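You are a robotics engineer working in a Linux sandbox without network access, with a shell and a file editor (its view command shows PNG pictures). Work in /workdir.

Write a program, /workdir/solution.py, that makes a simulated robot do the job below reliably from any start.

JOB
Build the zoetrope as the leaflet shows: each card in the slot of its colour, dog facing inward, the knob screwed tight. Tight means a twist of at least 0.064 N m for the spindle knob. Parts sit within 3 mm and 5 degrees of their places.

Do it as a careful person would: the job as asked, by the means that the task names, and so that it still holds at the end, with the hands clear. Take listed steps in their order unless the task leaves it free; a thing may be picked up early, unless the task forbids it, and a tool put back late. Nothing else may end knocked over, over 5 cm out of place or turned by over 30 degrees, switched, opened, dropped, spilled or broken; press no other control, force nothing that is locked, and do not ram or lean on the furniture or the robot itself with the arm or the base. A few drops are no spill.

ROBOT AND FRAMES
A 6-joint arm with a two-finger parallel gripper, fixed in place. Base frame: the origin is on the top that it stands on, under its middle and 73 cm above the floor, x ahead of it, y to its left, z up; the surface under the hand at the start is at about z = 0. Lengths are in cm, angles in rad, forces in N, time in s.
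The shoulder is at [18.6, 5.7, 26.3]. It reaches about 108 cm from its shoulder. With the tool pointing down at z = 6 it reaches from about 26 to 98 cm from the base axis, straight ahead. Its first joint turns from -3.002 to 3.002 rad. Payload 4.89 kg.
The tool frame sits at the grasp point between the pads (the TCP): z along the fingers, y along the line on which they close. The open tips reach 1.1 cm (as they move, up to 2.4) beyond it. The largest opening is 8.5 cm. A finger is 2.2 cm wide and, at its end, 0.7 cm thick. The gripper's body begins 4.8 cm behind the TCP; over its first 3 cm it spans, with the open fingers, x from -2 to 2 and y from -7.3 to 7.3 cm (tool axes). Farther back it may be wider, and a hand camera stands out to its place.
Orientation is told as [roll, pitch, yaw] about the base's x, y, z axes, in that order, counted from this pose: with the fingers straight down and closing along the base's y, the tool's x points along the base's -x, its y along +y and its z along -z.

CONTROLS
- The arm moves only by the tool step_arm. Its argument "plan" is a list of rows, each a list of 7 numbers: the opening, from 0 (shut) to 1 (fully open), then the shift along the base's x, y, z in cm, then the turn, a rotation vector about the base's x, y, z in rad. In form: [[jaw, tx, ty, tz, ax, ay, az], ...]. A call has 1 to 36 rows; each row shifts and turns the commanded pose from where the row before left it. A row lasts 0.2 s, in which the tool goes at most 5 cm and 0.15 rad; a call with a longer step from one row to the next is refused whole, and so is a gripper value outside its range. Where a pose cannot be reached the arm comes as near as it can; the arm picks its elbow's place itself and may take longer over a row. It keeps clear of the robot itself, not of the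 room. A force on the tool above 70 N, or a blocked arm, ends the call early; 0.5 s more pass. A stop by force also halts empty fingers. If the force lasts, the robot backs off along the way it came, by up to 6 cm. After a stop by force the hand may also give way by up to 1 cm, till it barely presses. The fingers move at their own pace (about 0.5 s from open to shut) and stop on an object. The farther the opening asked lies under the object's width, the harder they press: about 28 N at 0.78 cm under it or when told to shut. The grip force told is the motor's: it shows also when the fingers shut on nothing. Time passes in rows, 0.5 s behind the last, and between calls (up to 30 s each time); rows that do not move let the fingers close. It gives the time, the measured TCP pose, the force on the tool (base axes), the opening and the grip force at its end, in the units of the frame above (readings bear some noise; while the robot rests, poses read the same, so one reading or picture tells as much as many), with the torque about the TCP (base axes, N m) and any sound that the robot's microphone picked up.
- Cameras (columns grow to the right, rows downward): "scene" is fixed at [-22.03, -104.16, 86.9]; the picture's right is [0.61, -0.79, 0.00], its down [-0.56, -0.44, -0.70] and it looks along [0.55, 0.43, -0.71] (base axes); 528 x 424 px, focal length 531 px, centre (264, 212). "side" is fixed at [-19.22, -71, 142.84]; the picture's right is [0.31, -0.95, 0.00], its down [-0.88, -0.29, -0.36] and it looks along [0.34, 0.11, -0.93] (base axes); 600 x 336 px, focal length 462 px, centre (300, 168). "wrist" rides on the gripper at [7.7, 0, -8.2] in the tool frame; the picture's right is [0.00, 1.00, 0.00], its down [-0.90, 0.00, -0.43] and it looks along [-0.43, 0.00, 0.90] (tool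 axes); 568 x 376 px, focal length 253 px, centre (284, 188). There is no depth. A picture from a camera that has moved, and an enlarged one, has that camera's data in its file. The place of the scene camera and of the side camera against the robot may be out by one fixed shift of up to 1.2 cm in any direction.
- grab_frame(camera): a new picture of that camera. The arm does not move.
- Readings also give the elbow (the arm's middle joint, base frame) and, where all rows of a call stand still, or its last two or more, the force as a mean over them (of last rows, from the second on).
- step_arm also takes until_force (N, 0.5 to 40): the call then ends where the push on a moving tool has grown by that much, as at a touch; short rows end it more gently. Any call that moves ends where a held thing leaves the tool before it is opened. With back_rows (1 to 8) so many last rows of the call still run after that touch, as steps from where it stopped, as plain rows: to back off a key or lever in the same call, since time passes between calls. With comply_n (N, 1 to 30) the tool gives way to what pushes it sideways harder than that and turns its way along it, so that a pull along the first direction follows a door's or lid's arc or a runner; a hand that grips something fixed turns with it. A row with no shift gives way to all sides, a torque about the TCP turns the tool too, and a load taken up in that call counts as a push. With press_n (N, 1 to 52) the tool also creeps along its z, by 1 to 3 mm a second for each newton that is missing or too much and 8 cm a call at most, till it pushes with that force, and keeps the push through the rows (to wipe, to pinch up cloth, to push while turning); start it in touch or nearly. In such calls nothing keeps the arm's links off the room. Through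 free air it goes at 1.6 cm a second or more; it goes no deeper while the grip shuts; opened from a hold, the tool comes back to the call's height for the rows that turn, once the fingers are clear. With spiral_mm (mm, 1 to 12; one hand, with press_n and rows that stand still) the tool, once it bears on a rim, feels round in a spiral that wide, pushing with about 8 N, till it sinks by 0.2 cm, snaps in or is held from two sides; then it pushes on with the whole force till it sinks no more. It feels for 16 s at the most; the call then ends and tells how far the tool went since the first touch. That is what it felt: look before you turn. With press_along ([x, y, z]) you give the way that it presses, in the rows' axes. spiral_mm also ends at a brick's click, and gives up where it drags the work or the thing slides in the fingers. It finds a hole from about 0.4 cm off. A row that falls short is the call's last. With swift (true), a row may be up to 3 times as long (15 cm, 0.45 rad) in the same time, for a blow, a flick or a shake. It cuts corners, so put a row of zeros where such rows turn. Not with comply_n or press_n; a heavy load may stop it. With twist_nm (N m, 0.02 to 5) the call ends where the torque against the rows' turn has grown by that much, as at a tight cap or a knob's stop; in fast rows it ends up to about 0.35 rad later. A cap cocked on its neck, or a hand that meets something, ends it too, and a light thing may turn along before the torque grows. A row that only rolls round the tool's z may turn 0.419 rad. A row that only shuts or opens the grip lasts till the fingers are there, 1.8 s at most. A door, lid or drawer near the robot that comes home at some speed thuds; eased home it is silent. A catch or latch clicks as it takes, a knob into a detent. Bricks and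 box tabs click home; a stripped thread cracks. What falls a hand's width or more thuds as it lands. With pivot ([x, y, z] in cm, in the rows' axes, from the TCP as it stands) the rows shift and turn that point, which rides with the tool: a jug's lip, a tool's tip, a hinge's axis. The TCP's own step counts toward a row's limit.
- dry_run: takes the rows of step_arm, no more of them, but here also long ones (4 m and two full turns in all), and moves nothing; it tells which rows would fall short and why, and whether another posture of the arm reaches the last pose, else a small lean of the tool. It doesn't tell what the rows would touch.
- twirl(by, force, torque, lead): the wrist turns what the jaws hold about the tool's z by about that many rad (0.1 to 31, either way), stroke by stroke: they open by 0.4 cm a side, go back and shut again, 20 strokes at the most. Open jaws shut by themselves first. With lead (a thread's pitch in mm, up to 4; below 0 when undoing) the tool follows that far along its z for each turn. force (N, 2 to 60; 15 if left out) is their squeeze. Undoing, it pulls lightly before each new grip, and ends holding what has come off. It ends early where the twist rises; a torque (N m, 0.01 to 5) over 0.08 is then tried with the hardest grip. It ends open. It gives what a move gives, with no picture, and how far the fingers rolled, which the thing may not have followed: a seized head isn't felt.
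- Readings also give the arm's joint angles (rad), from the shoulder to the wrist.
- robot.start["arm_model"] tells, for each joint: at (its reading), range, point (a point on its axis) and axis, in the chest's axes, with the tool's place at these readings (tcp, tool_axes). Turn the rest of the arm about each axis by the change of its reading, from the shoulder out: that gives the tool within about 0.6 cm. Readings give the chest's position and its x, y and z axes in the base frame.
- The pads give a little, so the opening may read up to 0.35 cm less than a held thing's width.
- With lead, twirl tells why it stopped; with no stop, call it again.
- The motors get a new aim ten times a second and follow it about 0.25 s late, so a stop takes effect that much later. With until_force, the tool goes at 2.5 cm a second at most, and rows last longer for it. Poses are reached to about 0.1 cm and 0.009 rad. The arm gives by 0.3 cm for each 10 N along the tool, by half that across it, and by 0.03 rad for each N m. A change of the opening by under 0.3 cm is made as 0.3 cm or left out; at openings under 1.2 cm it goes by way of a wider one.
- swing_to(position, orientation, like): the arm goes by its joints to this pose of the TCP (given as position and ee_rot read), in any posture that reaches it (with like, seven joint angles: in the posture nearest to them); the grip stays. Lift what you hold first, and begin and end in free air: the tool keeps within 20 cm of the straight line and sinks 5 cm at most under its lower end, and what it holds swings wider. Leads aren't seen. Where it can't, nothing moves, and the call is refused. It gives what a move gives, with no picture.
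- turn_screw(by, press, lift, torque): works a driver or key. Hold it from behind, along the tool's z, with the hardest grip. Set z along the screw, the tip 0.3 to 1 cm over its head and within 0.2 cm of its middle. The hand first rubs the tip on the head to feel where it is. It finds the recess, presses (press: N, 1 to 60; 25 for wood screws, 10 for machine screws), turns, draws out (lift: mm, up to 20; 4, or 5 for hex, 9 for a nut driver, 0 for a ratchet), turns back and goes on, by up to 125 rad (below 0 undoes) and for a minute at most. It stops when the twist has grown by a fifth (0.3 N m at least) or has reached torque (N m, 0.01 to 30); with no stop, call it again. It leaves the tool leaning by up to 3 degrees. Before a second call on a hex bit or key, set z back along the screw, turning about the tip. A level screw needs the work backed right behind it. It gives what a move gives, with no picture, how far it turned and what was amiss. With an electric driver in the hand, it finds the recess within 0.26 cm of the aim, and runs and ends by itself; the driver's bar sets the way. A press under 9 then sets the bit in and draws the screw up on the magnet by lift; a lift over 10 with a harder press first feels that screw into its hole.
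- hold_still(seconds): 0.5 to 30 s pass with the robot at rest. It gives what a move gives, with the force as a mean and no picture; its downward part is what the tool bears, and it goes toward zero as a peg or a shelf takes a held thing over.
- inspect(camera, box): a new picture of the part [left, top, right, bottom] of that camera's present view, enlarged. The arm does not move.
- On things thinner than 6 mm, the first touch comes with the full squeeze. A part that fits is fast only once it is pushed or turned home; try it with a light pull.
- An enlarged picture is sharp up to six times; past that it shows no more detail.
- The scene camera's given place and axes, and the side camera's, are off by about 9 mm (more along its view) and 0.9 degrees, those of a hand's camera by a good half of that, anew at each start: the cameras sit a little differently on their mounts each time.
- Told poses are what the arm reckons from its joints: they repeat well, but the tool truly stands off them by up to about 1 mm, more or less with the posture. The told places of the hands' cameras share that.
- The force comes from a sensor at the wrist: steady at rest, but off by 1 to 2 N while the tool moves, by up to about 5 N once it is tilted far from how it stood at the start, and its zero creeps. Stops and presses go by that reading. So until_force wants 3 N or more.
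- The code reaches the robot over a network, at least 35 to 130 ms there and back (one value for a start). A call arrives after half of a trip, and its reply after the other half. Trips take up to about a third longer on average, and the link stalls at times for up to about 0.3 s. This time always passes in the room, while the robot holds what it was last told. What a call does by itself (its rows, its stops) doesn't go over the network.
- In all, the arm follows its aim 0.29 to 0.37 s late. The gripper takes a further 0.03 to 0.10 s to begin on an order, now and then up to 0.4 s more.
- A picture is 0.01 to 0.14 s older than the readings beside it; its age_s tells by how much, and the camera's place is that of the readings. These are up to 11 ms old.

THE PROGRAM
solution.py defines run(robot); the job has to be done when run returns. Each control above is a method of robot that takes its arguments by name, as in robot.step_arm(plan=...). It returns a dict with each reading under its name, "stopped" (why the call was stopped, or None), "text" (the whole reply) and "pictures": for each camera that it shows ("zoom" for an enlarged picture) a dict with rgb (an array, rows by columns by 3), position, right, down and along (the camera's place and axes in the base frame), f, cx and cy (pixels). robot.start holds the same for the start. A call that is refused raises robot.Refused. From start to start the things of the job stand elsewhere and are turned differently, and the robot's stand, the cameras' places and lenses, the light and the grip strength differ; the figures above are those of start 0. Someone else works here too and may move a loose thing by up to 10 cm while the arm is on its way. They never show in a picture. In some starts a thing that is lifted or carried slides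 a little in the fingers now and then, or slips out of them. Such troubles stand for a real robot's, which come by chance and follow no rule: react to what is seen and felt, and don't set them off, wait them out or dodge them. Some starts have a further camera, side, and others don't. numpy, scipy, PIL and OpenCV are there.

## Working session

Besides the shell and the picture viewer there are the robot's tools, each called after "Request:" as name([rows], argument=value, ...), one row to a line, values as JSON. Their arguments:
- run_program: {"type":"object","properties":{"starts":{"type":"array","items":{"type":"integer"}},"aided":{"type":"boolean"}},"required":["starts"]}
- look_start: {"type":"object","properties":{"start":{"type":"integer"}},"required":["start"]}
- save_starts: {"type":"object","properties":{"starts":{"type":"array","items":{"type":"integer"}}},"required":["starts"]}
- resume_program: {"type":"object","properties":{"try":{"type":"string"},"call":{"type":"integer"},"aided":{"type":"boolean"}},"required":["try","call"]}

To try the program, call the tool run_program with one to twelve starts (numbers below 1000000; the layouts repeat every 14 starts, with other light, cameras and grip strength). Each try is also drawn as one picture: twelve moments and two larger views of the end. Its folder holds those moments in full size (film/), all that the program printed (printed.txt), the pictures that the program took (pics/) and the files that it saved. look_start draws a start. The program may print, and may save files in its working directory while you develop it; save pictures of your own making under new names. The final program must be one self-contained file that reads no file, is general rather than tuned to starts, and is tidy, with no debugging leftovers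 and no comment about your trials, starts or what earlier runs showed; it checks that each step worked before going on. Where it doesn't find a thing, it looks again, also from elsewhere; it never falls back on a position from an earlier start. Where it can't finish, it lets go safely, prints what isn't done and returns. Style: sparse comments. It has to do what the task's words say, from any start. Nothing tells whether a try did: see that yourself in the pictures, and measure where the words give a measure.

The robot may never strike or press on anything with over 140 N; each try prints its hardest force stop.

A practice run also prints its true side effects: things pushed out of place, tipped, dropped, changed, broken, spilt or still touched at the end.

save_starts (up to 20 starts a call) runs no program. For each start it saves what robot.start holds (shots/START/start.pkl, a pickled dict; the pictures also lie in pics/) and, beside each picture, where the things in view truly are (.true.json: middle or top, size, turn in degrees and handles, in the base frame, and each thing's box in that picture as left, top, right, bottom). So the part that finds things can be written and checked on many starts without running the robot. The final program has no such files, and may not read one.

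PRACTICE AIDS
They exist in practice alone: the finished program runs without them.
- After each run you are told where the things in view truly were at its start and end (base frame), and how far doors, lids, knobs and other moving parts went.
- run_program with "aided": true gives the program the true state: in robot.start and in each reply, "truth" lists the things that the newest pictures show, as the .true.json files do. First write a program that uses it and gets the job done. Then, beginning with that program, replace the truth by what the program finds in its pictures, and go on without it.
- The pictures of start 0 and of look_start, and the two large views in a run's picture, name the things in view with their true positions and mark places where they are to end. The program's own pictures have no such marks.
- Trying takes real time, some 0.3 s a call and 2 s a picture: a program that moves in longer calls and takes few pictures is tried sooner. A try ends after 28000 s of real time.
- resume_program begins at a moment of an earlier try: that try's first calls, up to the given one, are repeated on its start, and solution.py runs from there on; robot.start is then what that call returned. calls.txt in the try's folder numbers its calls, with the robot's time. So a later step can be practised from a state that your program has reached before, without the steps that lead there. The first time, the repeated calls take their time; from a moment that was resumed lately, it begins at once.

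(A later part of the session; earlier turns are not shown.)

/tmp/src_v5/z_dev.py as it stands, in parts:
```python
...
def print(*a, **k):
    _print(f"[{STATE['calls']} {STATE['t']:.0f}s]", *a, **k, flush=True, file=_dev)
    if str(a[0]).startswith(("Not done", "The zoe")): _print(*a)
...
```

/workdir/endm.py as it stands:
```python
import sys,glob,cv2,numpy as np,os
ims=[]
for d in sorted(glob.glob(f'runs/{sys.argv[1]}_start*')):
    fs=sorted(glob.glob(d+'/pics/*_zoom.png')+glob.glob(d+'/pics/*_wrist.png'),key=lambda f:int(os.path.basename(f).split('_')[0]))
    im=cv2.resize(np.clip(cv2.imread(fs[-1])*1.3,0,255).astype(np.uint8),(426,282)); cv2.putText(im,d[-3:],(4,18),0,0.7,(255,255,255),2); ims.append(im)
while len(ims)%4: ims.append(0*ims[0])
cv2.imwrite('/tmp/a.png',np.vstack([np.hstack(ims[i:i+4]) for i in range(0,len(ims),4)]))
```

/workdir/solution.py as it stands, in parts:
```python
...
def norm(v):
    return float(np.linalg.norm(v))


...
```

Request:
run_program(starts=[172,173,174,175,176,177,178,179,180,181,182,183])

```text
start 172: the program ran to its end; ended at 1494 s after 1027 calls; force stops 0; side effects: none; picture: runs/074_start172/film.png
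truly, at the start (base frame, cm): zoetrope foot middle [56.7, -14.7, 4.1], turned -78.0 degrees; picture card middle [40.8, -1.5, 5.5], turned -21.0 degrees; picture card middle [71.3, -23.8, 5.5], turned -29.0 degrees; picture card middle [35.0, 6.0, 5.5], turned -21.0 degrees; picture card middle [80.7, -23.3, 5.5], turned -29.0 degrees; picture card middle [33.3, 1.3, 5.5], turned -21.0 degrees; picture card middle [73.7, -19.4, 5.5], turned -29.0 degrees; picture card middle [78.3, -27.7, 5.5], turned -29.0 degrees; picture card middle [42.5, 3.2, 5.5], turned -21.0 degrees; slotted turntable middle [89.4, -44.3, 1.4], turned -74.0 degrees; rim ring middle [23.7, 15.5, 0.7], turned 52.0 degrees; bearing collar middle [71.9, -11.2, 0.9], turned -49.0 degrees; nylon washer middle [56.8, -37.2, 2.3], turned 135.0 degrees; nylon washer middle [60.8, -41.1, 2.3], turned 135.0 degrees; spindle knob middle [50.0, 10.5, 1.2], turned 114.0 degrees; peg block middle [58.8, -39.2, 1.3], turned -45.0 degrees
truly, at the end (base frame, cm): zoetrope foot middle [56.7, -14.6, 4.1], turned -81.0 degrees; picture card middle [63.1, -12.5, 8.6], turned -71.0 degrees; picture card middle [62.8, -17.7, 8.6], turned -116.0 degrees; picture card middle [58.9, -21.1, 8.6], turned -161.0 degrees; picture card middle [53.7, -20.8, 8.6], turned 154.0 degrees; picture card middle [50.2, -16.9, 8.6], turned 109.0 degrees; picture card middle [50.5, -11.7, 8.6], turned 64.0 degrees; picture card middle [54.5, -8.2, 8.6], turned 19.0 degrees; picture card middle [59.7, -8.6, 8.6], turned -26.0 degrees; slotted turntable middle [56.7, -14.7, 5.5], turned -71.0 degrees; rim ring middle [56.7, -14.6, 12.3], turned -129.0 degrees; bearing collar middle [56.7, -14.7, 2.9], turned -127.0 degrees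; nylon washer middle [56.7, -14.7, 3.9], turned 147.0 degrees; nylon washer middle [56.7, -14.7, 7.0], turned 150.0 degrees; spindle knob middle [56.7, -14.6, 8.5], turned -163.0 degrees; card rack middle [76.0, -23.6, 1.5], turned -29.0 degrees
  the washer stopped 1.1 cm above its seat
Trouble with the knob: it slipped out of the fingers
Trouble with the knob: it slipped out of the fingers
  the red card stopped 1.1 cm above its seat
The zoetrope is built.

start 173: the program ran to its end; ended at 1064 s after 752 calls; force stops 0; side effects: none; picture: runs/074_start173/film.png
truly, at the start (base frame, cm): zoetrope foot middle [16.0, -54.8, 4.1], turned -55.0 degrees; picture card middle [29.3, -42.8, 5.5], turned -93.0 degrees; picture card middle [29.8, -70.2, 5.5], turned -93.0 degrees; picture card middle [34.7, -35.1, 5.5], turned -93.0 degrees; picture card middle [34.4, -78.4, 5.5], turned -93.0 degrees; picture card middle [29.7, -34.8, 5.5], turned -93.0 degrees; picture card middle [34.8, -70.4, 5.5], turned -93.0 degrees; picture card middle [29.5, -78.2, 5.5], turned -93.0 degrees; picture card middle [34.3, -43.1, 5.5], turned -93.0 degrees; slotted turntable middle [14.7, -96.6, 1.4], turned -53.0 degrees; rim ring middle [31.8, -17.6, 0.7], turned -143.0 degrees; bearing collar middle [31.0, -62.7, 0.9], turned 107.0 degrees; nylon washer middle [21.4, -72.4, 2.3], turned 93.0 degrees; nylon washer middle [21.7, -78.0, 2.3], turned 93.0 degrees; spindle knob middle [31.7, -53.6, 1.2], turned -14.0 degrees; card rack middle [32.0, -39.0, 1.5], turned -93.0 degrees
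truly, at the end (base frame, cm): zoetrope foot middle [15.9, -54.8, 4.1], turned -60.0 degrees; picture card middle [20.4, -49.7, 8.6], turned -41.0 degrees; picture card middle [22.6, -54.3, 8.6], turned -86.0 degrees; picture card middle [21.1, -59.2, 8.6], turned -131.0 degrees; picture card middle [16.4, -61.5, 8.6], turned -176.0 degrees; picture card middle [11.5, -59.9, 8.6], turned 139.0 degrees; picture card middle [9.1, -55.2, 8.6], turned 94.0 degrees; picture card middle [10.7, -50.3, 8.6], turned 49.0 degrees; picture card middle [15.4, -48.0, 8.6], turned 4.0 degrees; slotted turntable middle [15.9, -54.8, 5.5], turned -41.0 degrees; rim ring middle [15.9, -54.9, 12.3], turned 168.0 degrees; bearing collar middle [15.9, -54.8, 2.9], turned 90.0 degrees; nylon washer middle [15.9, -54.8, 3.9], turned 67.0 degrees; nylon washer middle [15.9, -54.8, 7.0], turned 19.0 degrees; spindle knob middle [15.9, -54.8, 8.5], turned 7.0 degrees; peg block middle [21.5, -75.2, 1.3], turned -87.0 degrees
Trouble with the knob: the jaws shut to 0.0 cm, which is not the knob
The zoetrope is built.

start 174: the program ran to its end; ended at 1015 s after 732 calls; force stops 0; side effects: none; picture: runs/074_start174/film.png
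truly, at the start (base frame, cm): zoetrope foot middle [31.0, -61.8, 4.1], turned -16.0 degrees; picture card middle [25.0, -40.2, 5.5], turned -106.0 degrees; picture card middle [34.5, -76.5, 5.5], turned -93.0 degrees; picture card middle [32.1, -33.9, 5.5], turned -106.0 degrees; picture card middle [39.0, -84.8, 5.5], turned -93.0 degrees; picture card middle [27.3, -32.5, 5.5], turned -106.0 degrees; picture card middle [39.5, -76.8, 5.5], turned -93.0 degrees; picture card middle [34.0, -84.5, 5.5], turned -93.0 degrees; picture card middle [29.8, -41.6, 5.5], turned -106.0 degrees; slotted turntable middle [16.8, -96.1, 1.4], turned 114.0 degrees; rim ring middle [45.2, -24.8, 0.7], turned -87.0 degrees; bearing collar middle [16.2, -57.8, 0.9], turned -48.0 degrees; nylon washer middle [15.9, -73.8, 2.3], turned 96.0 degrees; nylon washer middle [16.4, -79.4, 2.3], turned 96.0 degrees; spindle knob middle [11.2, -50.8, 1.2], turned 149.0 degrees; card rack middle [28.6, -37.1, 1.5], turned -106.0 degrees
truly, at the end (base frame, cm): zoetrope foot middle [31.0, -61.9, 4.1], turned -19.0 degrees; picture card middle [25.3, -65.5, 8.6], turned 123.0 degrees; picture card middle [24.4, -60.4, 8.6], turned 78.0 degrees; picture card middle [27.3, -56.1, 8.6], turned 33.0 degrees; picture card middle [32.4, -55.2, 8.6], turned -12.0 degrees; picture card middle [36.7, -58.1, 8.6], turned -57.0 degrees; picture card middle [37.7, -63.3, 8.6], turned -102.0 degrees; picture card middle [34.7, -67.6, 8.6], turned -147.0 degrees; picture card middle [29.6, -68.5, 8.6], turned 168.0 degrees; slotted turntable middle [31.0, -61.8, 5.5], turned 123.0 degrees; rim ring middle [31.1, -61.8, 12.3], turned -121.0 degrees; bearing collar middle [31.0, -61.9, 2.9], turned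 -37.0 degrees; nylon washer middle [31.0, -61.9, 3.9], turned 106.0 degrees; nylon washer middle [31.0, -61.8, 7.0], turned 105.0 degrees; spindle knob middle [31.0, -61.9, 8.5], turned -47.0 degrees; leaflet middle [54.2, -69.8, 13.3], turned -86.0 degrees
The zoetrope is built.

start 175: the program ran to its end; ended at 1111 s after 781 calls; force stops 0; side effects: none; picture: runs/074_start175/film.png
truly, at the start (base frame, cm): zoetrope foot middle [57.0, -30.3, 4.1], turned 54.0 degrees; picture card middle [54.7, -13.7, 5.5], turned -46.0 degrees; picture card middle [76.4, -33.3, 5.5], turned -43.0 degrees; picture card middle [52.7, -4.5, 5.5], turned -46.0 degrees; picture card middle [85.6, -35.1, 5.5], turned -43.0 degrees; picture card middle [49.2, -8.0, 5.5], turned -46.0 degrees; picture card middle [79.8, -29.6, 5.5], turned -43.0 degrees; picture card middle [82.2, -38.7, 5.5], turned -43.0 degrees; picture card middle [58.3, -10.2, 5.5], turned -46.0 degrees; slotted turntable middle [92.6, -53.9, 1.4], turned -22.0 degrees; rim ring middle [43.9, 16.7, 0.7], turned 167.0 degrees; bearing collar middle [47.7, -15.3, 0.9], turned -8.0 degrees; nylon washer middle [64.9, -39.7, 2.3], turned 116.0 degrees; nylon washer middle [67.4, -44.7, 2.3], turned 116.0 degrees; spindle knob middle [32.6, -14.2, 1.2], turned 13.0 degrees; card rack middle [53.7, -9.1, 1.5], turned -46.0 degrees
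truly, at the end (base frame, cm): zoetrope foot middle [57.0, -30.2, 4.1], turned 49.0 degrees; picture card middle [61.0, -24.7, 8.6], turned -35.0 degrees; picture card middle [63.7, -29.2, 8.6], turned -80.0 degrees; picture card middle [62.6, -34.2, 8.6], turned -125.0 degrees; picture card middle [58.2, -37.0, 8.6], turned -170.0 degrees; picture card middle [53.1, -35.8, 8.6], turned 145.0 degrees; picture card middle [50.4, -31.5, 8.6], turned 100.0 degrees; picture card middle [51.4, -26.4, 8.6], turned 55.0 degrees; picture card middle [55.9, -23.6, 8.6], turned 10.0 degrees; slotted turntable middle [57.0, -30.3, 5.5], turned -35.0 degrees; rim ring middle [57.0, -30.3, 12.3], turned 92.0 degrees; nylon washer middle [57.0, -30.3, 3.9], turned -69.0 degrees; nylon washer middle [57.0, -30.3, 7.0], turned 111.0 degrees; spindle knob middle [57.0, -30.2, 8.5], turned 167.0 degrees; peg block middle [66.1, -42.2, 1.3], turned -64.0 degrees; card rack middle [81.1, -34.1, 1.5], turned -43.0 degrees
Trouble with the pink card: it slipped out of the fingers
The zoetrope is built.

start 176: the program ran to its end; ended at 1070 s after 805 calls; force stops 0; side effects: none; picture: runs/074_start176/film.png
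truly, at the start (base frame, cm): zoetrope foot middle [11.7, -62.2, 4.1], turned -109.0 degrees; picture card middle [29.5, -45.3, 5.5], turned -92.0 degrees; picture card middle [32.4, -73.0, 5.5], turned -122.0 degrees; picture card middle [34.8, -37.5, 5.5], turned -92.0 degrees; picture card middle [32.5, -82.4, 5.5], turned -122.0 degrees; picture card middle [29.8, -37.3, 5.5], turned -92.0 degrees; picture card middle [36.7, -75.6, 5.5], turned -122.0 degrees; picture card middle [28.2, -79.8, 5.5], turned -122.0 degrees; picture card middle [34.5, -45.5, 5.5], turned -92.0 degrees; slotted turntable middle [22.8, -99.3, 1.4], turned -124.0 degrees; rim ring middle [36.5, -19.6, 0.7], turned 9.0 degrees; bearing collar middle [3.9, -41.8, 0.9], turned 28.0 degrees; nylon washer middle [11.8, -77.7, 2.3], turned 85.0 degrees; nylon washer middle [11.3, -83.3, 2.3], turned 85.0 degrees; spindle knob middle [23.6, -61.1, 1.2], turned 88.0 degrees
truly, at the end (base frame, cm): zoetrope foot middle [11.7, -62.2, 4.1], turned -115.0 degrees; picture card middle [16.3, -67.2, 8.6], turned -138.0 degrees; picture card middle [11.4, -68.9, 8.6], turned 177.0 degrees; picture card middle [6.7, -66.8, 8.6], turned 132.0 degrees; picture card middle [4.9, -61.8, 8.6], turned 87.0 degrees; picture card middle [7.1, -57.2, 8.6], turned 42.0 degrees; picture card middle [12.0, -55.4, 8.6], turned -3.0 degrees; picture card middle [16.7, -57.6, 8.6], turned -48.0 degrees; picture card middle [18.5, -62.5, 8.6], turned -93.0 degrees; slotted turntable middle [11.7, -62.2, 5.5], turned -138.0 degrees; rim ring middle [11.6, -62.1, 12.3], turned -60.0 degrees; bearing collar middle [11.8, -62.2, 2.9], turned -35.0 degrees; nylon washer middle [11.7, -62.2, 3.9], turned 78.0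 degrees; nylon washer middle [11.7, -62.2, 7.0], turned 100.0 degrees; spindle knob middle [11.7, -62.2, 8.5], turned -45.0 degrees; peg block middle [11.5, -80.5, 1.3], turned -95.0 degrees
The zoetrope is built.

start 177: the program ran to its end; ended at 1026 s after 755 calls; force stops 0; side effects: none; picture: runs/074_start177/film.png
truly, at the start (base frame, cm): zoetrope foot middle [18.7, -50.2, 4.1], turned 157.0 degrees; picture card middle [24.3, -33.6, 5.5], turned -91.0 degrees; picture card middle [33.0, -65.3, 5.5], turned -92.0 degrees; picture card middle [29.4, -25.8, 5.5], turned -91.0 degrees; picture card middle [37.8, -73.4, 5.5], turned -92.0 degrees; picture card middle [24.4, -25.6, 5.5], turned -91.0 degrees; picture card middle [38.0, -65.4, 5.5], turned -92.0 degrees; picture card middle [32.8, -73.3, 5.5], turned -92.0 degrees; picture card middle [29.3, -33.8, 5.5], turned -91.0 degrees; slotted turntable middle [10.5, -91.0, 1.4], turned 47.0 degrees; rim ring middle [10.8, -29.1, 0.7], turned 3.0 degrees; bearing collar middle [21.5, -64.3, 0.9], turned 163.0 degrees; nylon washer middle [13.4, -62.7, 2.3], turned 95.0 degrees; nylon washer middle [13.9, -68.2, 2.3], turned 95.0 degrees; spindle knob middle [37.4, -24.8, 1.2], turned -60.0 degrees; peg block middle [13.6, -65.4, 1.3], turned -85.0 degrees
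truly, at the end (base frame, cm): zoetrope foot middle [18.7, -50.2, 4.1], turned 152.0 degrees; picture card middle [24.4, -54.0, 8.6], turned -123.0 degrees; picture card middle [20.1, -56.9, 8.6], turned -168.0 degrees; picture card middle [15.0, -55.9, 8.6], turned 147.0 degrees; picture card middle [12.0, -51.6, 8.6], turned 102.0 degrees; picture card middle [13.0, -46.5, 8.6], turned 57.0 degrees; picture card middle [17.3, -43.6, 8.6], turned 12.0 degrees; picture card middle [22.4, -44.5, 8.6], turned -33.0 degrees; picture card middle [25.3, -48.9, 8.6], turned -78.0 degrees; slotted turntable middle [18.7, -50.2, 5.5], turned -123.0 degrees; rim ring middle [18.7, -50.2, 12.3], turned -73.0 degrees; bearing collar middle [18.7, -50.2, 2.9], turned -165.0 degrees; nylon washer middle [18.7, -50.2, 3.9], turned 76.0 degrees; nylon washer middle [18.7, -50.2, 7.0], turned 73.0 degrees; spindle knob middle [18.7, -50.2, 8.5], turned 130.0 degrees; peg block middle [13.6, -65.4, 1.3], turned -85.0 degrees
The zoetrope is built.

start 178: the program ran to its end; ended at 1070 s after 799 calls; force stops 0; side effects: none; picture: runs/074_start178/film.png
truly, at the start (base frame, cm): zoetrope foot middle [35.8, -44.2, 4.1], turned 175.0 degrees; picture card middle [29.5, -31.7, 5.5], turned -90.0 degrees; picture card middle [34.8, -62.1, 5.5], turned -120.0 degrees; picture card middle [34.5, -23.8, 5.5], turned -90.0 degrees; picture card middle [35.2, -71.5, 5.5], turned -120.0 degrees; picture card middle [29.5, -23.7, 5.5], turned -90.0 degrees; picture card middle [39.2, -64.6, 5.5], turned -120.0 degrees; picture card middle [30.9, -69.0, 5.5], turned -120.0 degrees; picture card middle [34.5, -31.8, 5.5], turned -90.0 degrees; slotted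 turntable middle [36.6, -88.9, 1.4], turned 113.0 degrees; rim ring middle [48.6, -16.9, 0.7], turned 87.0 degrees; bearing collar middle [23.2, -27.0, 0.9], turned 13.0 degrees; nylon washer middle [21.0, -62.8, 2.3], turned 92.0 degrees; nylon washer middle [21.2, -68.4, 2.3], turned 92.0 degrees; spindle knob middle [19.3, -47.2, 1.2], turned -45.0 degrees; leaflet middle [56.3, -49.1, 13.3], turned -86.0 degrees
truly, at the end (base frame, cm): zoetrope foot middle [38.5, -47.0, 4.1], turned 169.0 degrees; picture card middle [32.3, -49.7, 8.6], turned 114.0 degrees; picture card middle [32.2, -44.5, 8.6], turned 69.0 degrees; picture card middle [35.8, -40.8, 8.6], turned 24.0 degrees; picture card middle [41.0, -40.6, 8.6], turned -21.0 degrees; picture card middle [44.7, -44.3, 8.6], turned -66.0 degrees; picture card middle [44.9, -49.5, 8.6], turned -111.0 degrees; picture card middle [41.3, -53.2, 8.6], turned -156.0 degrees; picture card middle [36.1, -53.3, 8.6], turned 159.0 degrees; slotted turntable middle [38.6, -47.0, 5.5], turned 114.0 degrees; rim ring middle [38.6, -47.0, 12.3], turned 48.0 degrees; bearing collar middle [38.5, -47.0, 2.9], turned -106.0 degrees; nylon washer middle [38.6, -47.0, 3.9], turned 103.0 degrees; nylon washer middle [38.6, -47.0, 7.0], turned 79.0 degrees; spindle knob middle [38.5, -47.0, 8.5], turned 24.0 degrees; leaflet middle [56.3, -49.1, 13.3], turned -86.0 degrees
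The zoetrope is built.

start 179: the program ran to its end; ended at 1289 s after 912 calls; force stops 0; side effects: none; picture: runs/074_start179/film.png
truly, at the start (base frame, cm): zoetrope foot middle [16.3, -49.6, 4.1], turned 99.0 degrees; picture card middle [37.2, -47.6, 5.5], turned -94.0 degrees; picture card middle [36.4, -69.8, 5.5], turned -97.0 degrees; picture card middle [42.7, -39.9, 5.5], turned -94.0 degrees; picture card middle [40.5, -78.4, 5.5], turned -97.0 degrees; picture card middle [37.7, -39.6, 5.5], turned -94.0 degrees; picture card middle [41.4, -70.4, 5.5], turned -97.0 degrees; picture card middle [35.5, -77.8, 5.5], turned -97.0 degrees; picture card middle [42.2, -47.9, 5.5], turned -94.0 degrees; slotted turntable middle [20.8, -98.5, 1.4], turned -175.0 degrees; rim ring middle [51.6, -21.9, 0.7], turned -132.0 degrees; bearing collar middle [23.2, -64.0, 0.9], turned -110.0 degrees; nylon washer middle [10.5, -72.1, 2.3], turned 85.0 degrees; nylon washer middle [10.0, -77.7, 2.3], turned 85.0 degrees; spindle knob middle [27.5, -37.4, 1.2], turned -151.0 degrees; card rack middle [40.0, -43.8, 1.5], turned -94.0 degrees
truly, at the end (base frame, cm): zoetrope foot middle [16.3, -49.7, 4.1], turned 98.0 degrees; picture card middle [16.3, -56.5, 8.6], turned 180.0 degrees; picture card middle [11.5, -54.5, 8.6], turned 135.0 degrees; picture card middle [9.5, -49.6, 8.6], turned 90.0 degrees; picture card middle [11.4, -44.9, 8.6], turned 45.0 degrees; picture card middle [16.2, -42.9, 8.6], turned 0.0 degrees; picture card middle [21.0, -44.8, 8.6], turned -45.0 degrees; picture card middle [23.1, -49.6, 8.6], turned -90.0 degrees; picture card middle [21.1, -54.5, 8.6], turned -135.0 degrees; slotted turntable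 middle [16.3, -49.7, 5.5], turned 180.0 degrees; rim ring middle [16.3, -49.7, 12.3], turned 166.0 degrees; bearing collar middle [16.3, -49.7, 2.9], turned 31.0 degrees; nylon washer middle [16.3, -49.7, 3.9], turned 90.0 degrees; nylon washer middle [16.3, -49.7, 7.0], turned 89.0 degrees; spindle knob middle [16.3, -49.7, 8.5], turned -5.0 degrees; peg block middle [10.2, -74.9, 1.3], turned -95.0 degrees
Trouble with the collar: it slipped out of the fingers
Trouble with the collar: it slipped out of the fingers
Trouble with the collar: it slipped out of the fingers
  the collar stopped 1.0 cm above its seat
Trouble with the collar: it slipped out of the fingers
  the blue card stopped 0.8 cm above its seat
The zoetrope is built.

start 180: the program ran to its end; ended at 1151 s after 813 calls; force stops 0; side effects: none; picture: runs/074_start180/film.png
truly, at the start (base frame, cm): zoetrope foot middle [50.8, -31.4, 4.1], turned -49.0 degrees; picture card middle [44.1, -14.5, 5.5], turned -14.0 degrees; picture card middle [67.8, -25.0, 5.5], turned -50.0 degrees; picture card middle [37.6, -7.7, 5.5], turned -14.0 degrees; picture card middle [76.8, -27.8, 5.5], turned -50.0 degrees; picture card middle [36.3, -12.5, 5.5], turned -14.0 degrees; picture card middle [71.7, -21.7, 5.5], turned -50.0 degrees; picture card middle [73.0, -31.1, 5.5], turned -50.0 degrees; picture card middle [45.3, -9.7, 5.5], turned -14.0 degrees; slotted turntable middle [94.5, -46.1, 1.4], turned 64.0 degrees; rim ring middle [25.9, 7.9, 0.7], turned -79.0 degrees; bearing collar middle [34.9, -26.9, 0.9], turned -1.0 degrees; nylon washer middle [65.4, -38.7, 2.3], turned 127.0 degrees; nylon washer middle [68.8, -43.1, 2.3], turned 127.0 degrees; spindle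 knob middle [50.9, -5.3, 1.2], turned 123.0 degrees; card rack middle [40.8, -11.1, 1.5], turned -14.0 degrees
truly, at the end (base frame, cm): zoetrope foot middle [50.8, -31.4, 4.1], turned -53.0 degrees; picture card middle [46.0, -26.7, 8.6], turned 46.0 degrees; picture card middle [50.7, -24.6, 8.6], turned 1.0 degrees; picture card middle [55.5, -26.5, 8.6], turned -44.0 degrees; picture card middle [57.6, -31.3, 8.6], turned -89.0 degrees; picture card middle [55.8, -36.1, 8.6], turned -134.0 degrees; picture card middle [51.0, -38.2, 8.6], turned -179.0 degrees; picture card middle [46.2, -36.3, 8.6], turned 136.0 degrees; picture card middle [44.1, -31.6, 8.6], turned 91.0 degrees; slotted turntable middle [50.8, -31.4, 5.5], turned 46.0 degrees; rim ring middle [50.9, -31.5, 12.3], turned -175.0 degrees; bearing collar middle [50.8, -31.4, 2.9], turned 15.0 degrees; nylon washer middle [50.8, -31.4, 3.9], turned 118.0 degrees; nylon washer middle [50.8, -31.4, 7.0], turned 119.0 degrees; spindle knob middle [50.8, -31.4, 8.5], turned -37.0 degrees; peg block middle [67.1, -40.9, 1.3], turned -53.0 degrees
Trouble with the red card: it slipped out of the fingers
  the yellow card stopped 1.2 cm above its seat
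  the yellow card stopped 1.0 cm above its seat
The zoetrope is built.

start 181: the program ran to its end; ended at 1286 s after 925 calls; force stops 0; side effects: none; picture: runs/074_start181/film.png
truly, at the start (base frame, cm): zoetrope foot middle [64.4, -28.7, 4.1], turned -179.0 degrees; picture card middle [59.7, -10.0, 5.5], turned -50.0 degrees; picture card middle [80.8, -33.6, 5.5], turned -51.0 degrees; picture card middle [58.4, -0.6, 5.5], turned -50.0 degrees; picture card middle [89.7, -36.7, 5.5], turned -51.0 degrees; picture card middle [54.6, -3.8, 5.5], turned -50.0 degrees; picture card middle [84.7, -30.5, 5.5], turned -51.0 degrees; picture card middle [85.8, -39.8, 5.5], turned -51.0 degrees; picture card middle [63.5, -6.8, 5.5], turned -50.0 degrees; slotted turntable middle [96.4, -51.4, 1.4], turned -137.0 degrees; rim ring middle [44.0, 10.4, 0.7], turned -41.0 degrees; bearing collar middle [57.5, -18.8, 0.9], turned -140.0 degrees; nylon washer middle [71.3, -44.1, 2.3], turned 105.0 degrees; nylon washer middle [72.7, -49.5, 2.3], turned 105.0 degrees; spindle knob middle [74.1, -17.4, 1.2], turned 41.0 degrees; card rack middle [59.1, -5.3, 1.5], turned -50.0 degrees
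truly, at the end (base frame, cm): zoetrope foot middle [64.5, -28.7, 4.1], turned 178.0 degrees; picture card middle [70.4, -32.2, 8.6], turned -121.0 degrees; picture card middle [66.2, -35.3, 8.6], turned -166.0 degrees; picture card middle [61.0, -34.6, 8.6], turned 149.0 degrees; picture card middle [58.0, -30.4, 8.6], turned 104.0 degrees; picture card middle [58.7, -25.3, 8.6], turned 59.0 degrees; picture card middle [62.9, -22.1, 8.6], turned 14.0 degrees; picture card middle [68.0, -22.9, 8.6], turned -31.0 degrees; picture card middle [71.0, -27.0, 8.6], turned -76.0 degrees; slotted turntable middle [64.5, -28.7, 5.5], turned -121.0 degrees; rim ring middle [64.5, -28.7, 12.3], turned -80.0 degrees; nylon washer middle [64.5, -28.8, 3.9], turned 121.0 degrees; nylon washer middle [64.5, -28.7, 7.0], turned 142.0 degrees; spindle knob middle [64.5, -28.7, 8.5], turned 123.0 degrees; peg block middle [72.0, -46.8, 1.3], turned -75.0 degrees; card rack middle [85.3, -35.1, 1.5], turned -51.0 degrees
  the blue card stopped 1.2 cm above its seat
  the blue card stopped 1.2 cm above its seat
  the blue card stopped 1.1 cm above its seat
  the blue card stopped 1.2 cm above its seat
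  the blue card stopped 1.3 cm above its seat
  the blue card stopped 1.2 cm above its seat
  the blue card stopped 1.2 cm above its seat
The zoetrope is built.

start 182: the program ran to its end; ended at 1093 s after 812 calls; force stops 0; side effects: none; picture: runs/074_start182/film.png
truly, at the start (base frame, cm): zoetrope foot middle [30.5, -55.3, 4.1], turned 112.0 degrees; picture card middle [34.9, -38.5, 5.5], turned -89.0 degrees; picture card middle [39.6, -68.7, 5.5], turned -90.0 degrees; picture card middle [39.7, -30.4, 5.5], turned -89.0 degrees; picture card middle [44.6, -76.7, 5.5], turned -90.0 degrees; picture card middle [34.7, -30.5, 5.5], turned -89.0 degrees; picture card middle [44.6, -68.7, 5.5], turned -90.0 degrees; picture card middle [39.6, -76.7, 5.5], turned -90.0 degrees; picture card middle [39.9, -38.4, 5.5], turned -89.0 degrees; slotted turntable middle [37.5, -93.0, 1.4], turned 8.0 degrees; rim ring middle [33.5, -13.5, 0.7], turned 114.0 degrees; bearing collar middle [17.6, -33.8, 0.9], turned -31.0 degrees; nylon washer middle [24.6, -74.5, 2.3], turned 55.0 degrees; nylon washer middle [21.4, -79.1, 2.3], turned 55.0 degrees; spindle knob middle [42.9, -60.7, 1.2], turned -108.0 degrees; card rack middle [37.3, -34.5, 1.5], turned -89.0 degrees
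truly, at the end (base frame, cm): zoetrope foot middle [30.5, -55.4, 4.1], turned 108.0 degrees; picture card middle [30.1, -48.6, 8.6], turned 4.0 degrees; picture card middle [35.0, -50.2, 8.6], turned -41.0 degrees; picture card middle [37.3, -54.9, 8.6], turned -86.0 degrees; picture card middle [35.8, -59.8, 8.6], turned -131.0 degrees; picture card middle [31.2, -62.1, 8.6], turned -176.0 degrees; picture card middle [26.2, -60.5, 8.6], turned 139.0 degrees; picture card middle [23.8, -55.9, 8.6], turned 94.0 degrees; picture card middle [25.4, -51.0, 8.6], turned 49.0 degrees; slotted turntable middle [30.6, -55.4, 5.5], turned 4.0 degrees; rim ring middle [30.5, -55.4, 12.3], turned 111.0 degrees; bearing collar middle [30.5, -55.4, 2.9], turned -16.0 degrees; nylon washer middle [30.6, -55.4, 3.9], turned 91.0 degrees; nylon washer middle [30.6, -55.4, 7.0], turned 95.0 degrees; spindle knob middle [30.5, -55.4, 8.5], turned 20.0 degrees; card rack middle [42.1, -72.7, 1.5], turned -89.0 degrees
Trouble with the yellow card: it slipped out of the fingers
The zoetrope is built.

start 183: the program ran to its end; ended at 1084 s after 756 calls; force stops 0; side effects: none; picture: runs/074_start183/film.png
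truly, at the start (base frame, cm): zoetrope foot middle [29.4, -48.2, 4.1], turned -11.0 degrees; picture card middle [24.7, -33.7, 5.5], turned -78.0 degrees; picture card middle [29.6, -64.4, 5.5], turned -77.0 degrees; picture card middle [27.9, -24.9, 5.5], turned -78.0 degrees; picture card middle [36.2, -71.0, 5.5], turned -77.0 degrees; picture card middle [23.0, -25.9, 5.5], turned -78.0 degrees; picture card middle [34.4, -63.2, 5.5], turned -77.0 degrees; picture card middle [31.4, -72.2, 5.5], turned -77.0 degrees; picture card middle [29.6, -32.7, 5.5], turned -78.0 degrees; slotted turntable middle [43.8, -89.9, 1.4], turned -118.0 degrees; rim ring middle [28.8, -7.1, 0.7], turned 178.0 degrees; bearing collar middle [45.5, -57.6, 0.9], turned -47.0 degrees; nylon washer middle [18.6, -66.2, 2.3], turned 102.0 degrees; nylon washer middle [19.8, -71.7, 2.3], turned 102.0 degrees; spindle knob middle [15.2, -59.5, 1.2], turned -63.0 degrees; peg block middle [19.2, -69.0, 1.3], turned -78.0 degrees
truly, at the end (base frame, cm): zoetrope foot middle [29.4, -48.2, 4.1], turned -13.0 degrees; picture card middle [35.8, -50.4, 8.6], turned -109.0 degrees; picture card middle [32.4, -54.3, 8.6], turned -154.0 degrees; picture card middle [27.2, -54.7, 8.6], turned 161.0 degrees; picture card middle [23.3, -51.3, 8.6], turned 116.0 degrees; picture card middle [22.9, -46.1, 8.6], turned 71.0 degrees; picture card middle [26.3, -42.2, 8.6], turned 26.0 degrees; picture card middle [31.5, -41.8, 8.6], turned -19.0 degrees; picture card middle [35.4, -45.2, 8.6], turned -64.0 degrees; slotted turntable middle [29.4, -48.2, 5.5], turned -109.0 degrees; rim ring middle [29.3, -48.3, 12.3], turned -158.0 degrees; bearing collar middle [29.4, -48.2, 2.9], turned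 -103.0 degrees; nylon washer middle [29.4, -48.3, 3.9], turned 112.0 degrees; nylon washer middle [29.4, -48.2, 7.0], turned 113.0 degrees; spindle knob middle [29.4, -48.2, 8.5], turned 97.0 degrees; card rack middle [32.8, -67.7, 1.5], turned -77.0 degrees
  the washer stopped 3.4 cm above its seat
  the washer stopped 1.2 cm above its seat
  the washer stopped 1.2 cm above its seat
  the washer stopped 1.2 cm above its seat
  the washer stopped 1.1 cm above its seat
The zoetrope is built.
```

```bash
cd /workdir && cp solution.py final_v6.py && cmp solution.py runs/074_start172/solution.py && python endm.py 074; cat > /tmp/chk.py <<'EOF'
import numpy as np
# start: foot xy | turntable xy yaw | ring xy | 8 x card xy yaw
D = """172 56.7 -14.6 56.7 -14.7 -71 56.7 -14.6 63.1 -12.5 -71 62.8 -17.7 -116 58.9 -21.1 -161 53.7 -20.8 154 50.2 -16.9 109 50.5 -11.7 64 54.5 -8.2 19 59.7 -8.6 -26
173 15.9 -54.8 15.9 -54.8 -41 15.9 -54.9 20.4 -49.7 -41 22.6 -54.3 -86 21.1 -59.2 -131 16.4 -61.5 -176 11.5 -59.9 139 9.1 -55.2 94 10.7 -50.3 49 15.4 -48.0 4
174 31.0 -61.9 31.0 -61.8 123 31.1 -61.8 25.3 -65.5 123 24.4 -60.4 78 27.3 -56.1 33 32.4 -55.2 -12 36.7 -58.1 -57 37.7 -63.3 -102 34.7 -67.6 -147 29.6 -68.5 168
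175 57.0 -30.2 57.0 -30.3 -35 57.0 -30.3 61.0 -24.7 -35 63.7 -29.2 -80 62.6 -34.2 -125 58.2 -37.0 -170 53.1 -35.8 145 50.4 -31.5 100 51.4 -26.4 55 55.9 -23.6 10
176 11.7 -62.2 11.7 -62.2 -138 11.6 -62.1 16.3 -67.2 -138 11.4 -68.9 177 6.7 -66.8 132 4.9 -61.8 87 7.1 -57.2 42 12.0 -55.4 -3 16.7 -57.6 -48 18.5 -62.5 -93
177 18.7 -50.2 18.7 -50.2 -123 18.7 -50.2 24.4 -54.0 -123 20.1 -56.9 -168 15.0 -55.9 147 12.0 -51.6 102 13.0 -46.5 57 17.3 -43.6 12 22.4 -44.5 -33 25.3 -48.9 -78
178 38.5 -47.0 38.6 -47.0 114 38.6 -47.0 32.3 -49.7 114 32.2 -44.5 69 35.8 -40.8 24 41.0 -40.6 -21 44.7 -44.3 -66 44.9 -49.5 -111 41.3 -53.2 -156 36.1 -53.3 159
179 16.3 -49.7 16.3 -49.7 180 16.3 -49.7 16.3 -56.5 180 11.5 -54.5 135 9.5 -49.6 90 11.4 -44.9 45 16.2 -42.9 0 21.0 -44.8 -45 23.1 -49.6 -90 21.1 -54.5 -135
180 50.8 -31.4 50.8 -31.4 46 50.9 -31.5 46.0 -26.7 46 50.7 -24.6 1 55.5 -26.5 -44 57.6 -31.3 -89 55.8 -36.1 -134 51.0 -38.2 -179 46.2 -36.3 136 44.1 -31.6 91
181 64.5 -28.7 64.5 -28.7 -121 64.5 -28.7 70.4 -32.2 -121 66.2 -35.3 -166 61.0 -34.6 149 58.0 -30.4 104 58.7 -25.3 59 62.9 -22.1 14 68.0 -22.9 -31 71.0 -27.0 -76
182 30.5 -55.4 30.6 -55.4 4 30.5 -55.4 30.1 -48.6 4 35.0 -50.2 -41 37.3 -54.9 -86 35.8 -59.8 -131 31.2 -62.1 -176 26.2 -60.5 139 23.8 -55.9 94 25.4 -51.0 49
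183 29.4 -48.2 29.4 -48.2 -109 29.3 -48.3 35.8 -50.4 -109 32.4 -54.3 -154 27.2 -54.7 161 23.3 -51.3 116 22.9 -46.1 71 26.3 -42.2 26 31.5 -41.8 -19 35.4 -45.2 -64"""
for l in D.split("\n"):
    v = np.array(l.split(), float); t, yaw, ring, c = v[3:5], v[5], v[6:8], v[8:].reshape(8, 3)
    a = yaw - 45 * np.arange(8); want = t + 6.79 * np.stack([np.cos(np.radians(a + 90)), np.sin(np.radians(a + 90))], 1)
    print(int(v[0]), "cards mm", round(10 * np.linalg.norm(c[:, :2] - want, axis=1).max(), 1), "deg", np.abs((c[:, 2] - a + 180) % 360 - 180).max(), "ring mm", round(10 * np.linalg.norm(ring - t), 1))
EOF
python /tmp/chk.py; sed -n '/def fit_knob/,/# Cards/p' solution.py
```

```text
172 cards mm 1.0 deg 0.0 ring mm 1.0
173 cards mm 0.9 deg 0.0 ring mm 1.0
174 cards mm 1.1 deg 0.0 ring mm 1.0
175 cards mm 1.1 deg 0.0 ring mm 0.0
176 cards mm 1.0 deg 0.0 ring mm 1.4
177 cards mm 1.2 deg 0.0 ring mm 0.0
178 cards mm 1.2 deg 0.0 ring mm 0.0
179 cards mm 1.4 deg 0.0 ring mm 0.0
180 cards mm 1.2 deg 0.0 ring mm 1.4
181 cards mm 1.1 deg 0.0 ring mm 0.0
182 cards mm 1.5 deg 0.0 ring mm 1.0
183 cards mm 1.6 deg 0.0 ring mm 1.4
    def fit_knob(self):
        arm = self.arm
        if self.knob_on and self.threaded(KNOB, KNOB_SEAT + 0.4):
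            self.clasp(KNOB, grip_pose(KNOB, vec(self.foot.at, KNOB_SEAT), arm.mid_yaw(self.foot.at) + 2.6))
            self.part, self.held = KNOB, arm.tool.inverse() * raised(self.foot, KNOB_SEAT)
        else:
            self.turned = 0.0
            self.pick(KNOB)
            self.over_spindle(self.plan_placing(SPINDLE_TOP, liked=2.6))
            if self.lower(SPINDLE_TOP - 0.8, 0.08, 5.0):
                raise Trouble("the knob missed the spindle")
        self.knob_on, self.origin = True, None
        self.screw()

    def stroke(self, angle, step, **options):
        """Turns the hand clockwise about the spindle; gives how far it got."""
        arm, before = self.arm, yaw_and_lean(self.arm.tool.axes)[0]
        rows = max(1, min(36, int(angle / step)))
        arm.follow([swung(arm.aim, self.foot.at, -step * k) for k in range(1, rows + 1)], **options)
        return (before - yaw_and_lean(arm.tool.axes)[0] + 0.3) % (2 * PI) - 0.3

    def screw(self):
        arm, limit = self.arm, self.turned + 70
        while self.turned < limit:
            room = arm.roll(arm.tool.at, yaw_and_lean(arm.tool.axes)[0]) + 2.5
            if room > 0.5:
                self.turned += self.stroke(room, 0.14, press_n=3.0, press_along=[0.0, 0.0, -1.0], twist_nm=0.08)
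                self.check_hold()
                if arm.reply["stopped"] and self.tighten():
                    break
                continue
            self.part = None
            arm.jaws(KNOB.width + 1.3)
            arm.trim(arm.pose(self.foot.at, arm.tool.at[2], 2.6))
            arm.jaws(0.0)
            self.part = KNOB
            self.check_hold()
        else:
            raise Trouble("the knob does not get tight")
        if self.turned < 20:
            raise Trouble("the knob binds before it is home")
        self.tight = True
        self.release()

    def tighten(self):
        """Turns on gently until the knob is home; tells whether it holds the twist asked for."""
        twists = []
        while len(twists) < 9 and not (len(twists) > 1 and min(twists[-2:]) > 0.17):
            self.stroke(0.04, 0.04)
            twists.append(self.arm.reply["torque"][2])
        return np.mean(twists[-3:]) > 1.5 * TIGHT

    # Cards
```

View /tmp/a.png

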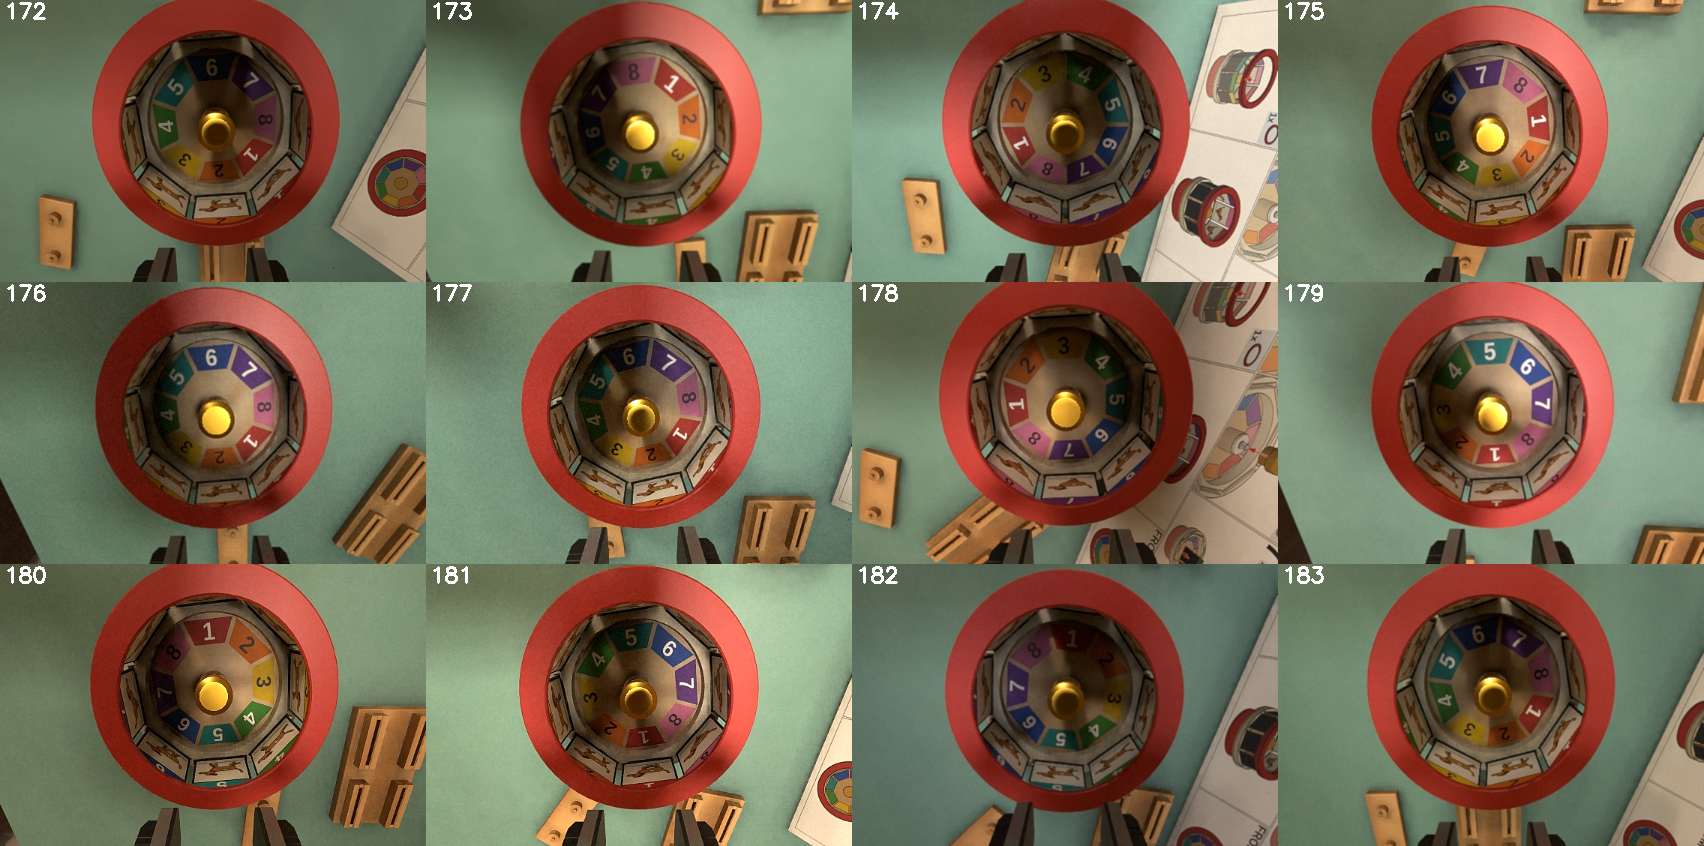

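View /workdir/runs/074_start178/film.png

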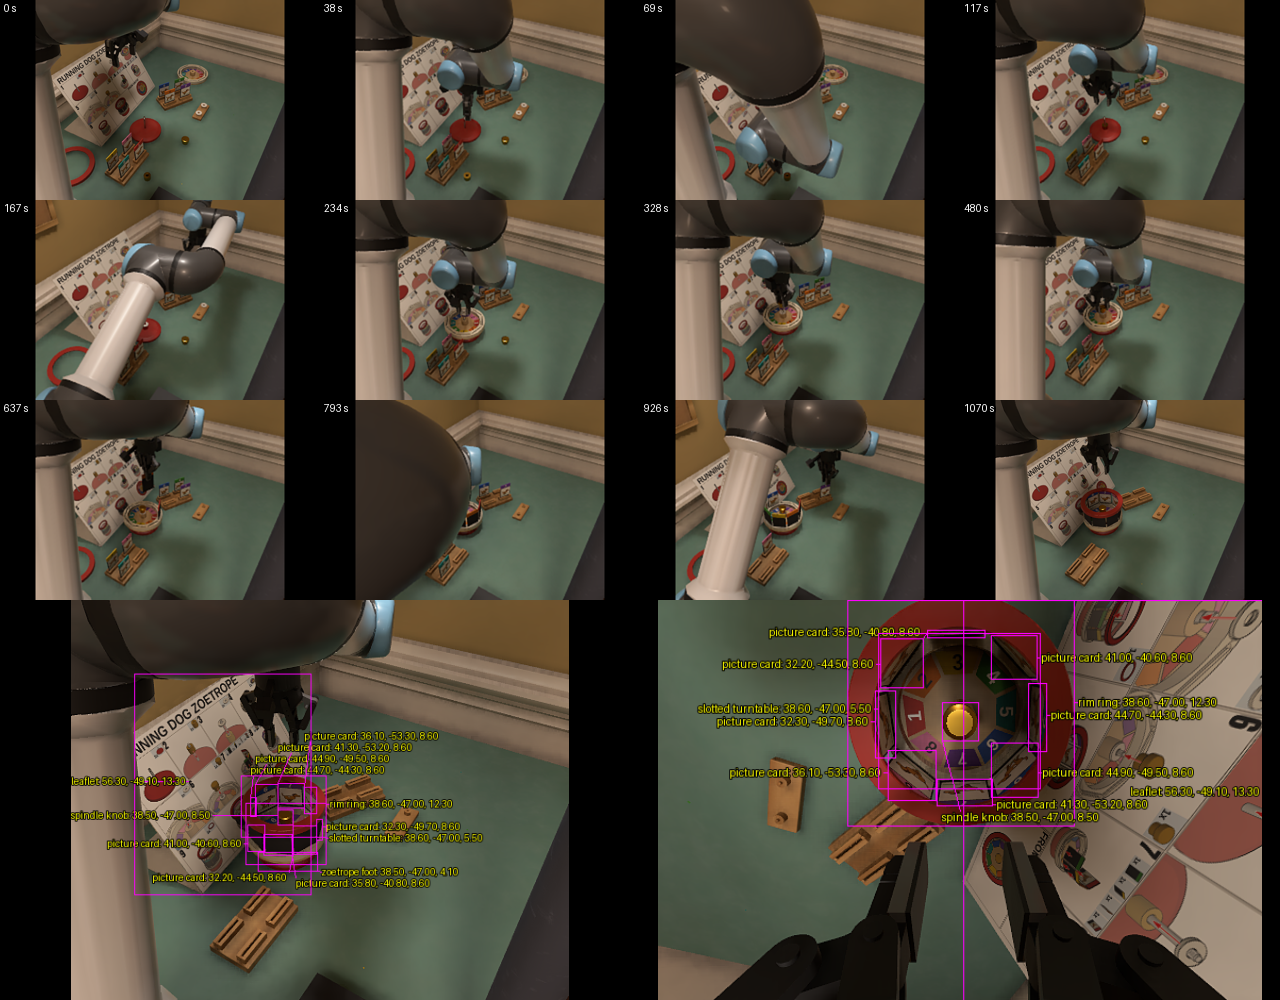

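```bash
cd /workdir && sed -n 1,16p solution.py; grep -n "#" solution.py | cut -c1-150; echo ---; grep -n "print(" solution.py | cut -c1-140; echo ---; grep -nE "\bopen\(|truth|pickle|dev\b|sleep" solution.py; sed -n '/def make_room/,/def fit_knob/p' solution.py; cmp solution.py final_v6.py && echo same
```

```text
"""Builds the running dog zoetrope. Lengths are in cm, angles in rad, in the robot's base frame."""
import contextlib
import itertools
import math

import cv2
import numpy as np
from scipy.spatial.transform import Rotation

PI = math.pi
UP = np.array([0.0, 0.0, 1.0])
DOWN_POSE = np.diag([-1.0, 1.0, -1.0])
FULL_OPENING = 8.52
WRIST_LINKS = (24.2, 10.0, 12.7)


610:# ln(red / green) and ln(blue / green) of the eight card colours, then of the other materials
1130:    # Moving about
1199:    # Finding things
1387:    # Taking and holding
1547:    # Fallen parts
1638:    # The spindle
1793:    # Cards
1925:    # Ring
1944:        # The ring is let go without a push, and aimed a little beyond the axis, as it settles toward the hand.
---
1541:            print(f"  while putting back: {trouble}")
1677:            print(f"  the {part.name} stopped {self.underside() - seat:.1f} cm above its seat")
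1909:            print(f"  the {card.name} stopped {self.underside() - place.at[2]:.1f} cm above its seat")
1964:        print(f"  the ring lies {norm(off):.2f} cm off its place")
1975:                    print(f"Trouble with {name}: {trouble}")
1980:                print(f"Trouble with {name}: {trouble}")
1994:                print("Not done:", ", ".join(name for name, *_ in steps[done:]))
1997:            print("The zoetrope is built.")
---
    def make_room(self, part, pose):
        """Slides the stand off a part that is too near the turntable to be taken; tells whether it did."""
        def gap(middle):
            apart = np.linalg.norm(np.vstack([centre, corners])[:, :2] - middle[:2], axis=1)
            return min(apart[0] - 1.7, apart[1:].min()) - TURNTABLE.radius

        centre, corners = pose.world(UP * part.tall / 2), pose.world(part.hull())
        on_top = centre[2] > TURNTABLE_SEAT and norm(centre[:2] - self.foot.at[:2]) < TURNTABLE.radius
        if not self.wheel or on_top or part is TURNTABLE or gap(self.foot.at) > 1.5 or self.slides == 3:
            return False
        self.view_wheel()
        handle, seat = (KNOB, KNOB_SEAT) if self.tight else (TURNTABLE, TURNTABLE_SEAT)
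        obstacles, options = self.bench.obstacles(self.foot.at, TURNTABLE.radius + 0.5), []
        for angle, side in itertools.product(np.arange(24) * PI / 12, (PI / 2, -PI / 2)):
            way = vec(4.0 * heading(angle), 0)
            apart = np.linalg.norm(obstacles[:, :2] - (self.foot.at + way)[:2], axis=1)
            cost = 0.1 * np.maximum(TURNTABLE.radius + 2 - apart, 0).sum() - gap(self.foot.at + way)
            grip = grip_pose(handle, vec(self.foot.at, seat), angle + side)
            if gap(self.foot.at + way) > gap(self.foot.at) + 1.5:
                options.append((cost + 0.1 * abs(self.arm.roll(grip.at, angle + side)), [grip, Pose(way) * grip]))
        chosen = self.choose(options)
        if not chosen:
            return False
        self.slides += 1
        self.clasp(handle, chosen[0])
        self.arm.shift(chosen[1].at - chosen[0].at, 0.25, until_force=15.0)
        self.foot = standing(self.arm.tool.at)
        self.wheel = standing(self.foot.at, TURNTABLE_SEAT, self.wheel.yaw)
        self.release()
        self.view_wheel()
        return True

    def fit_knob(self):
same
```

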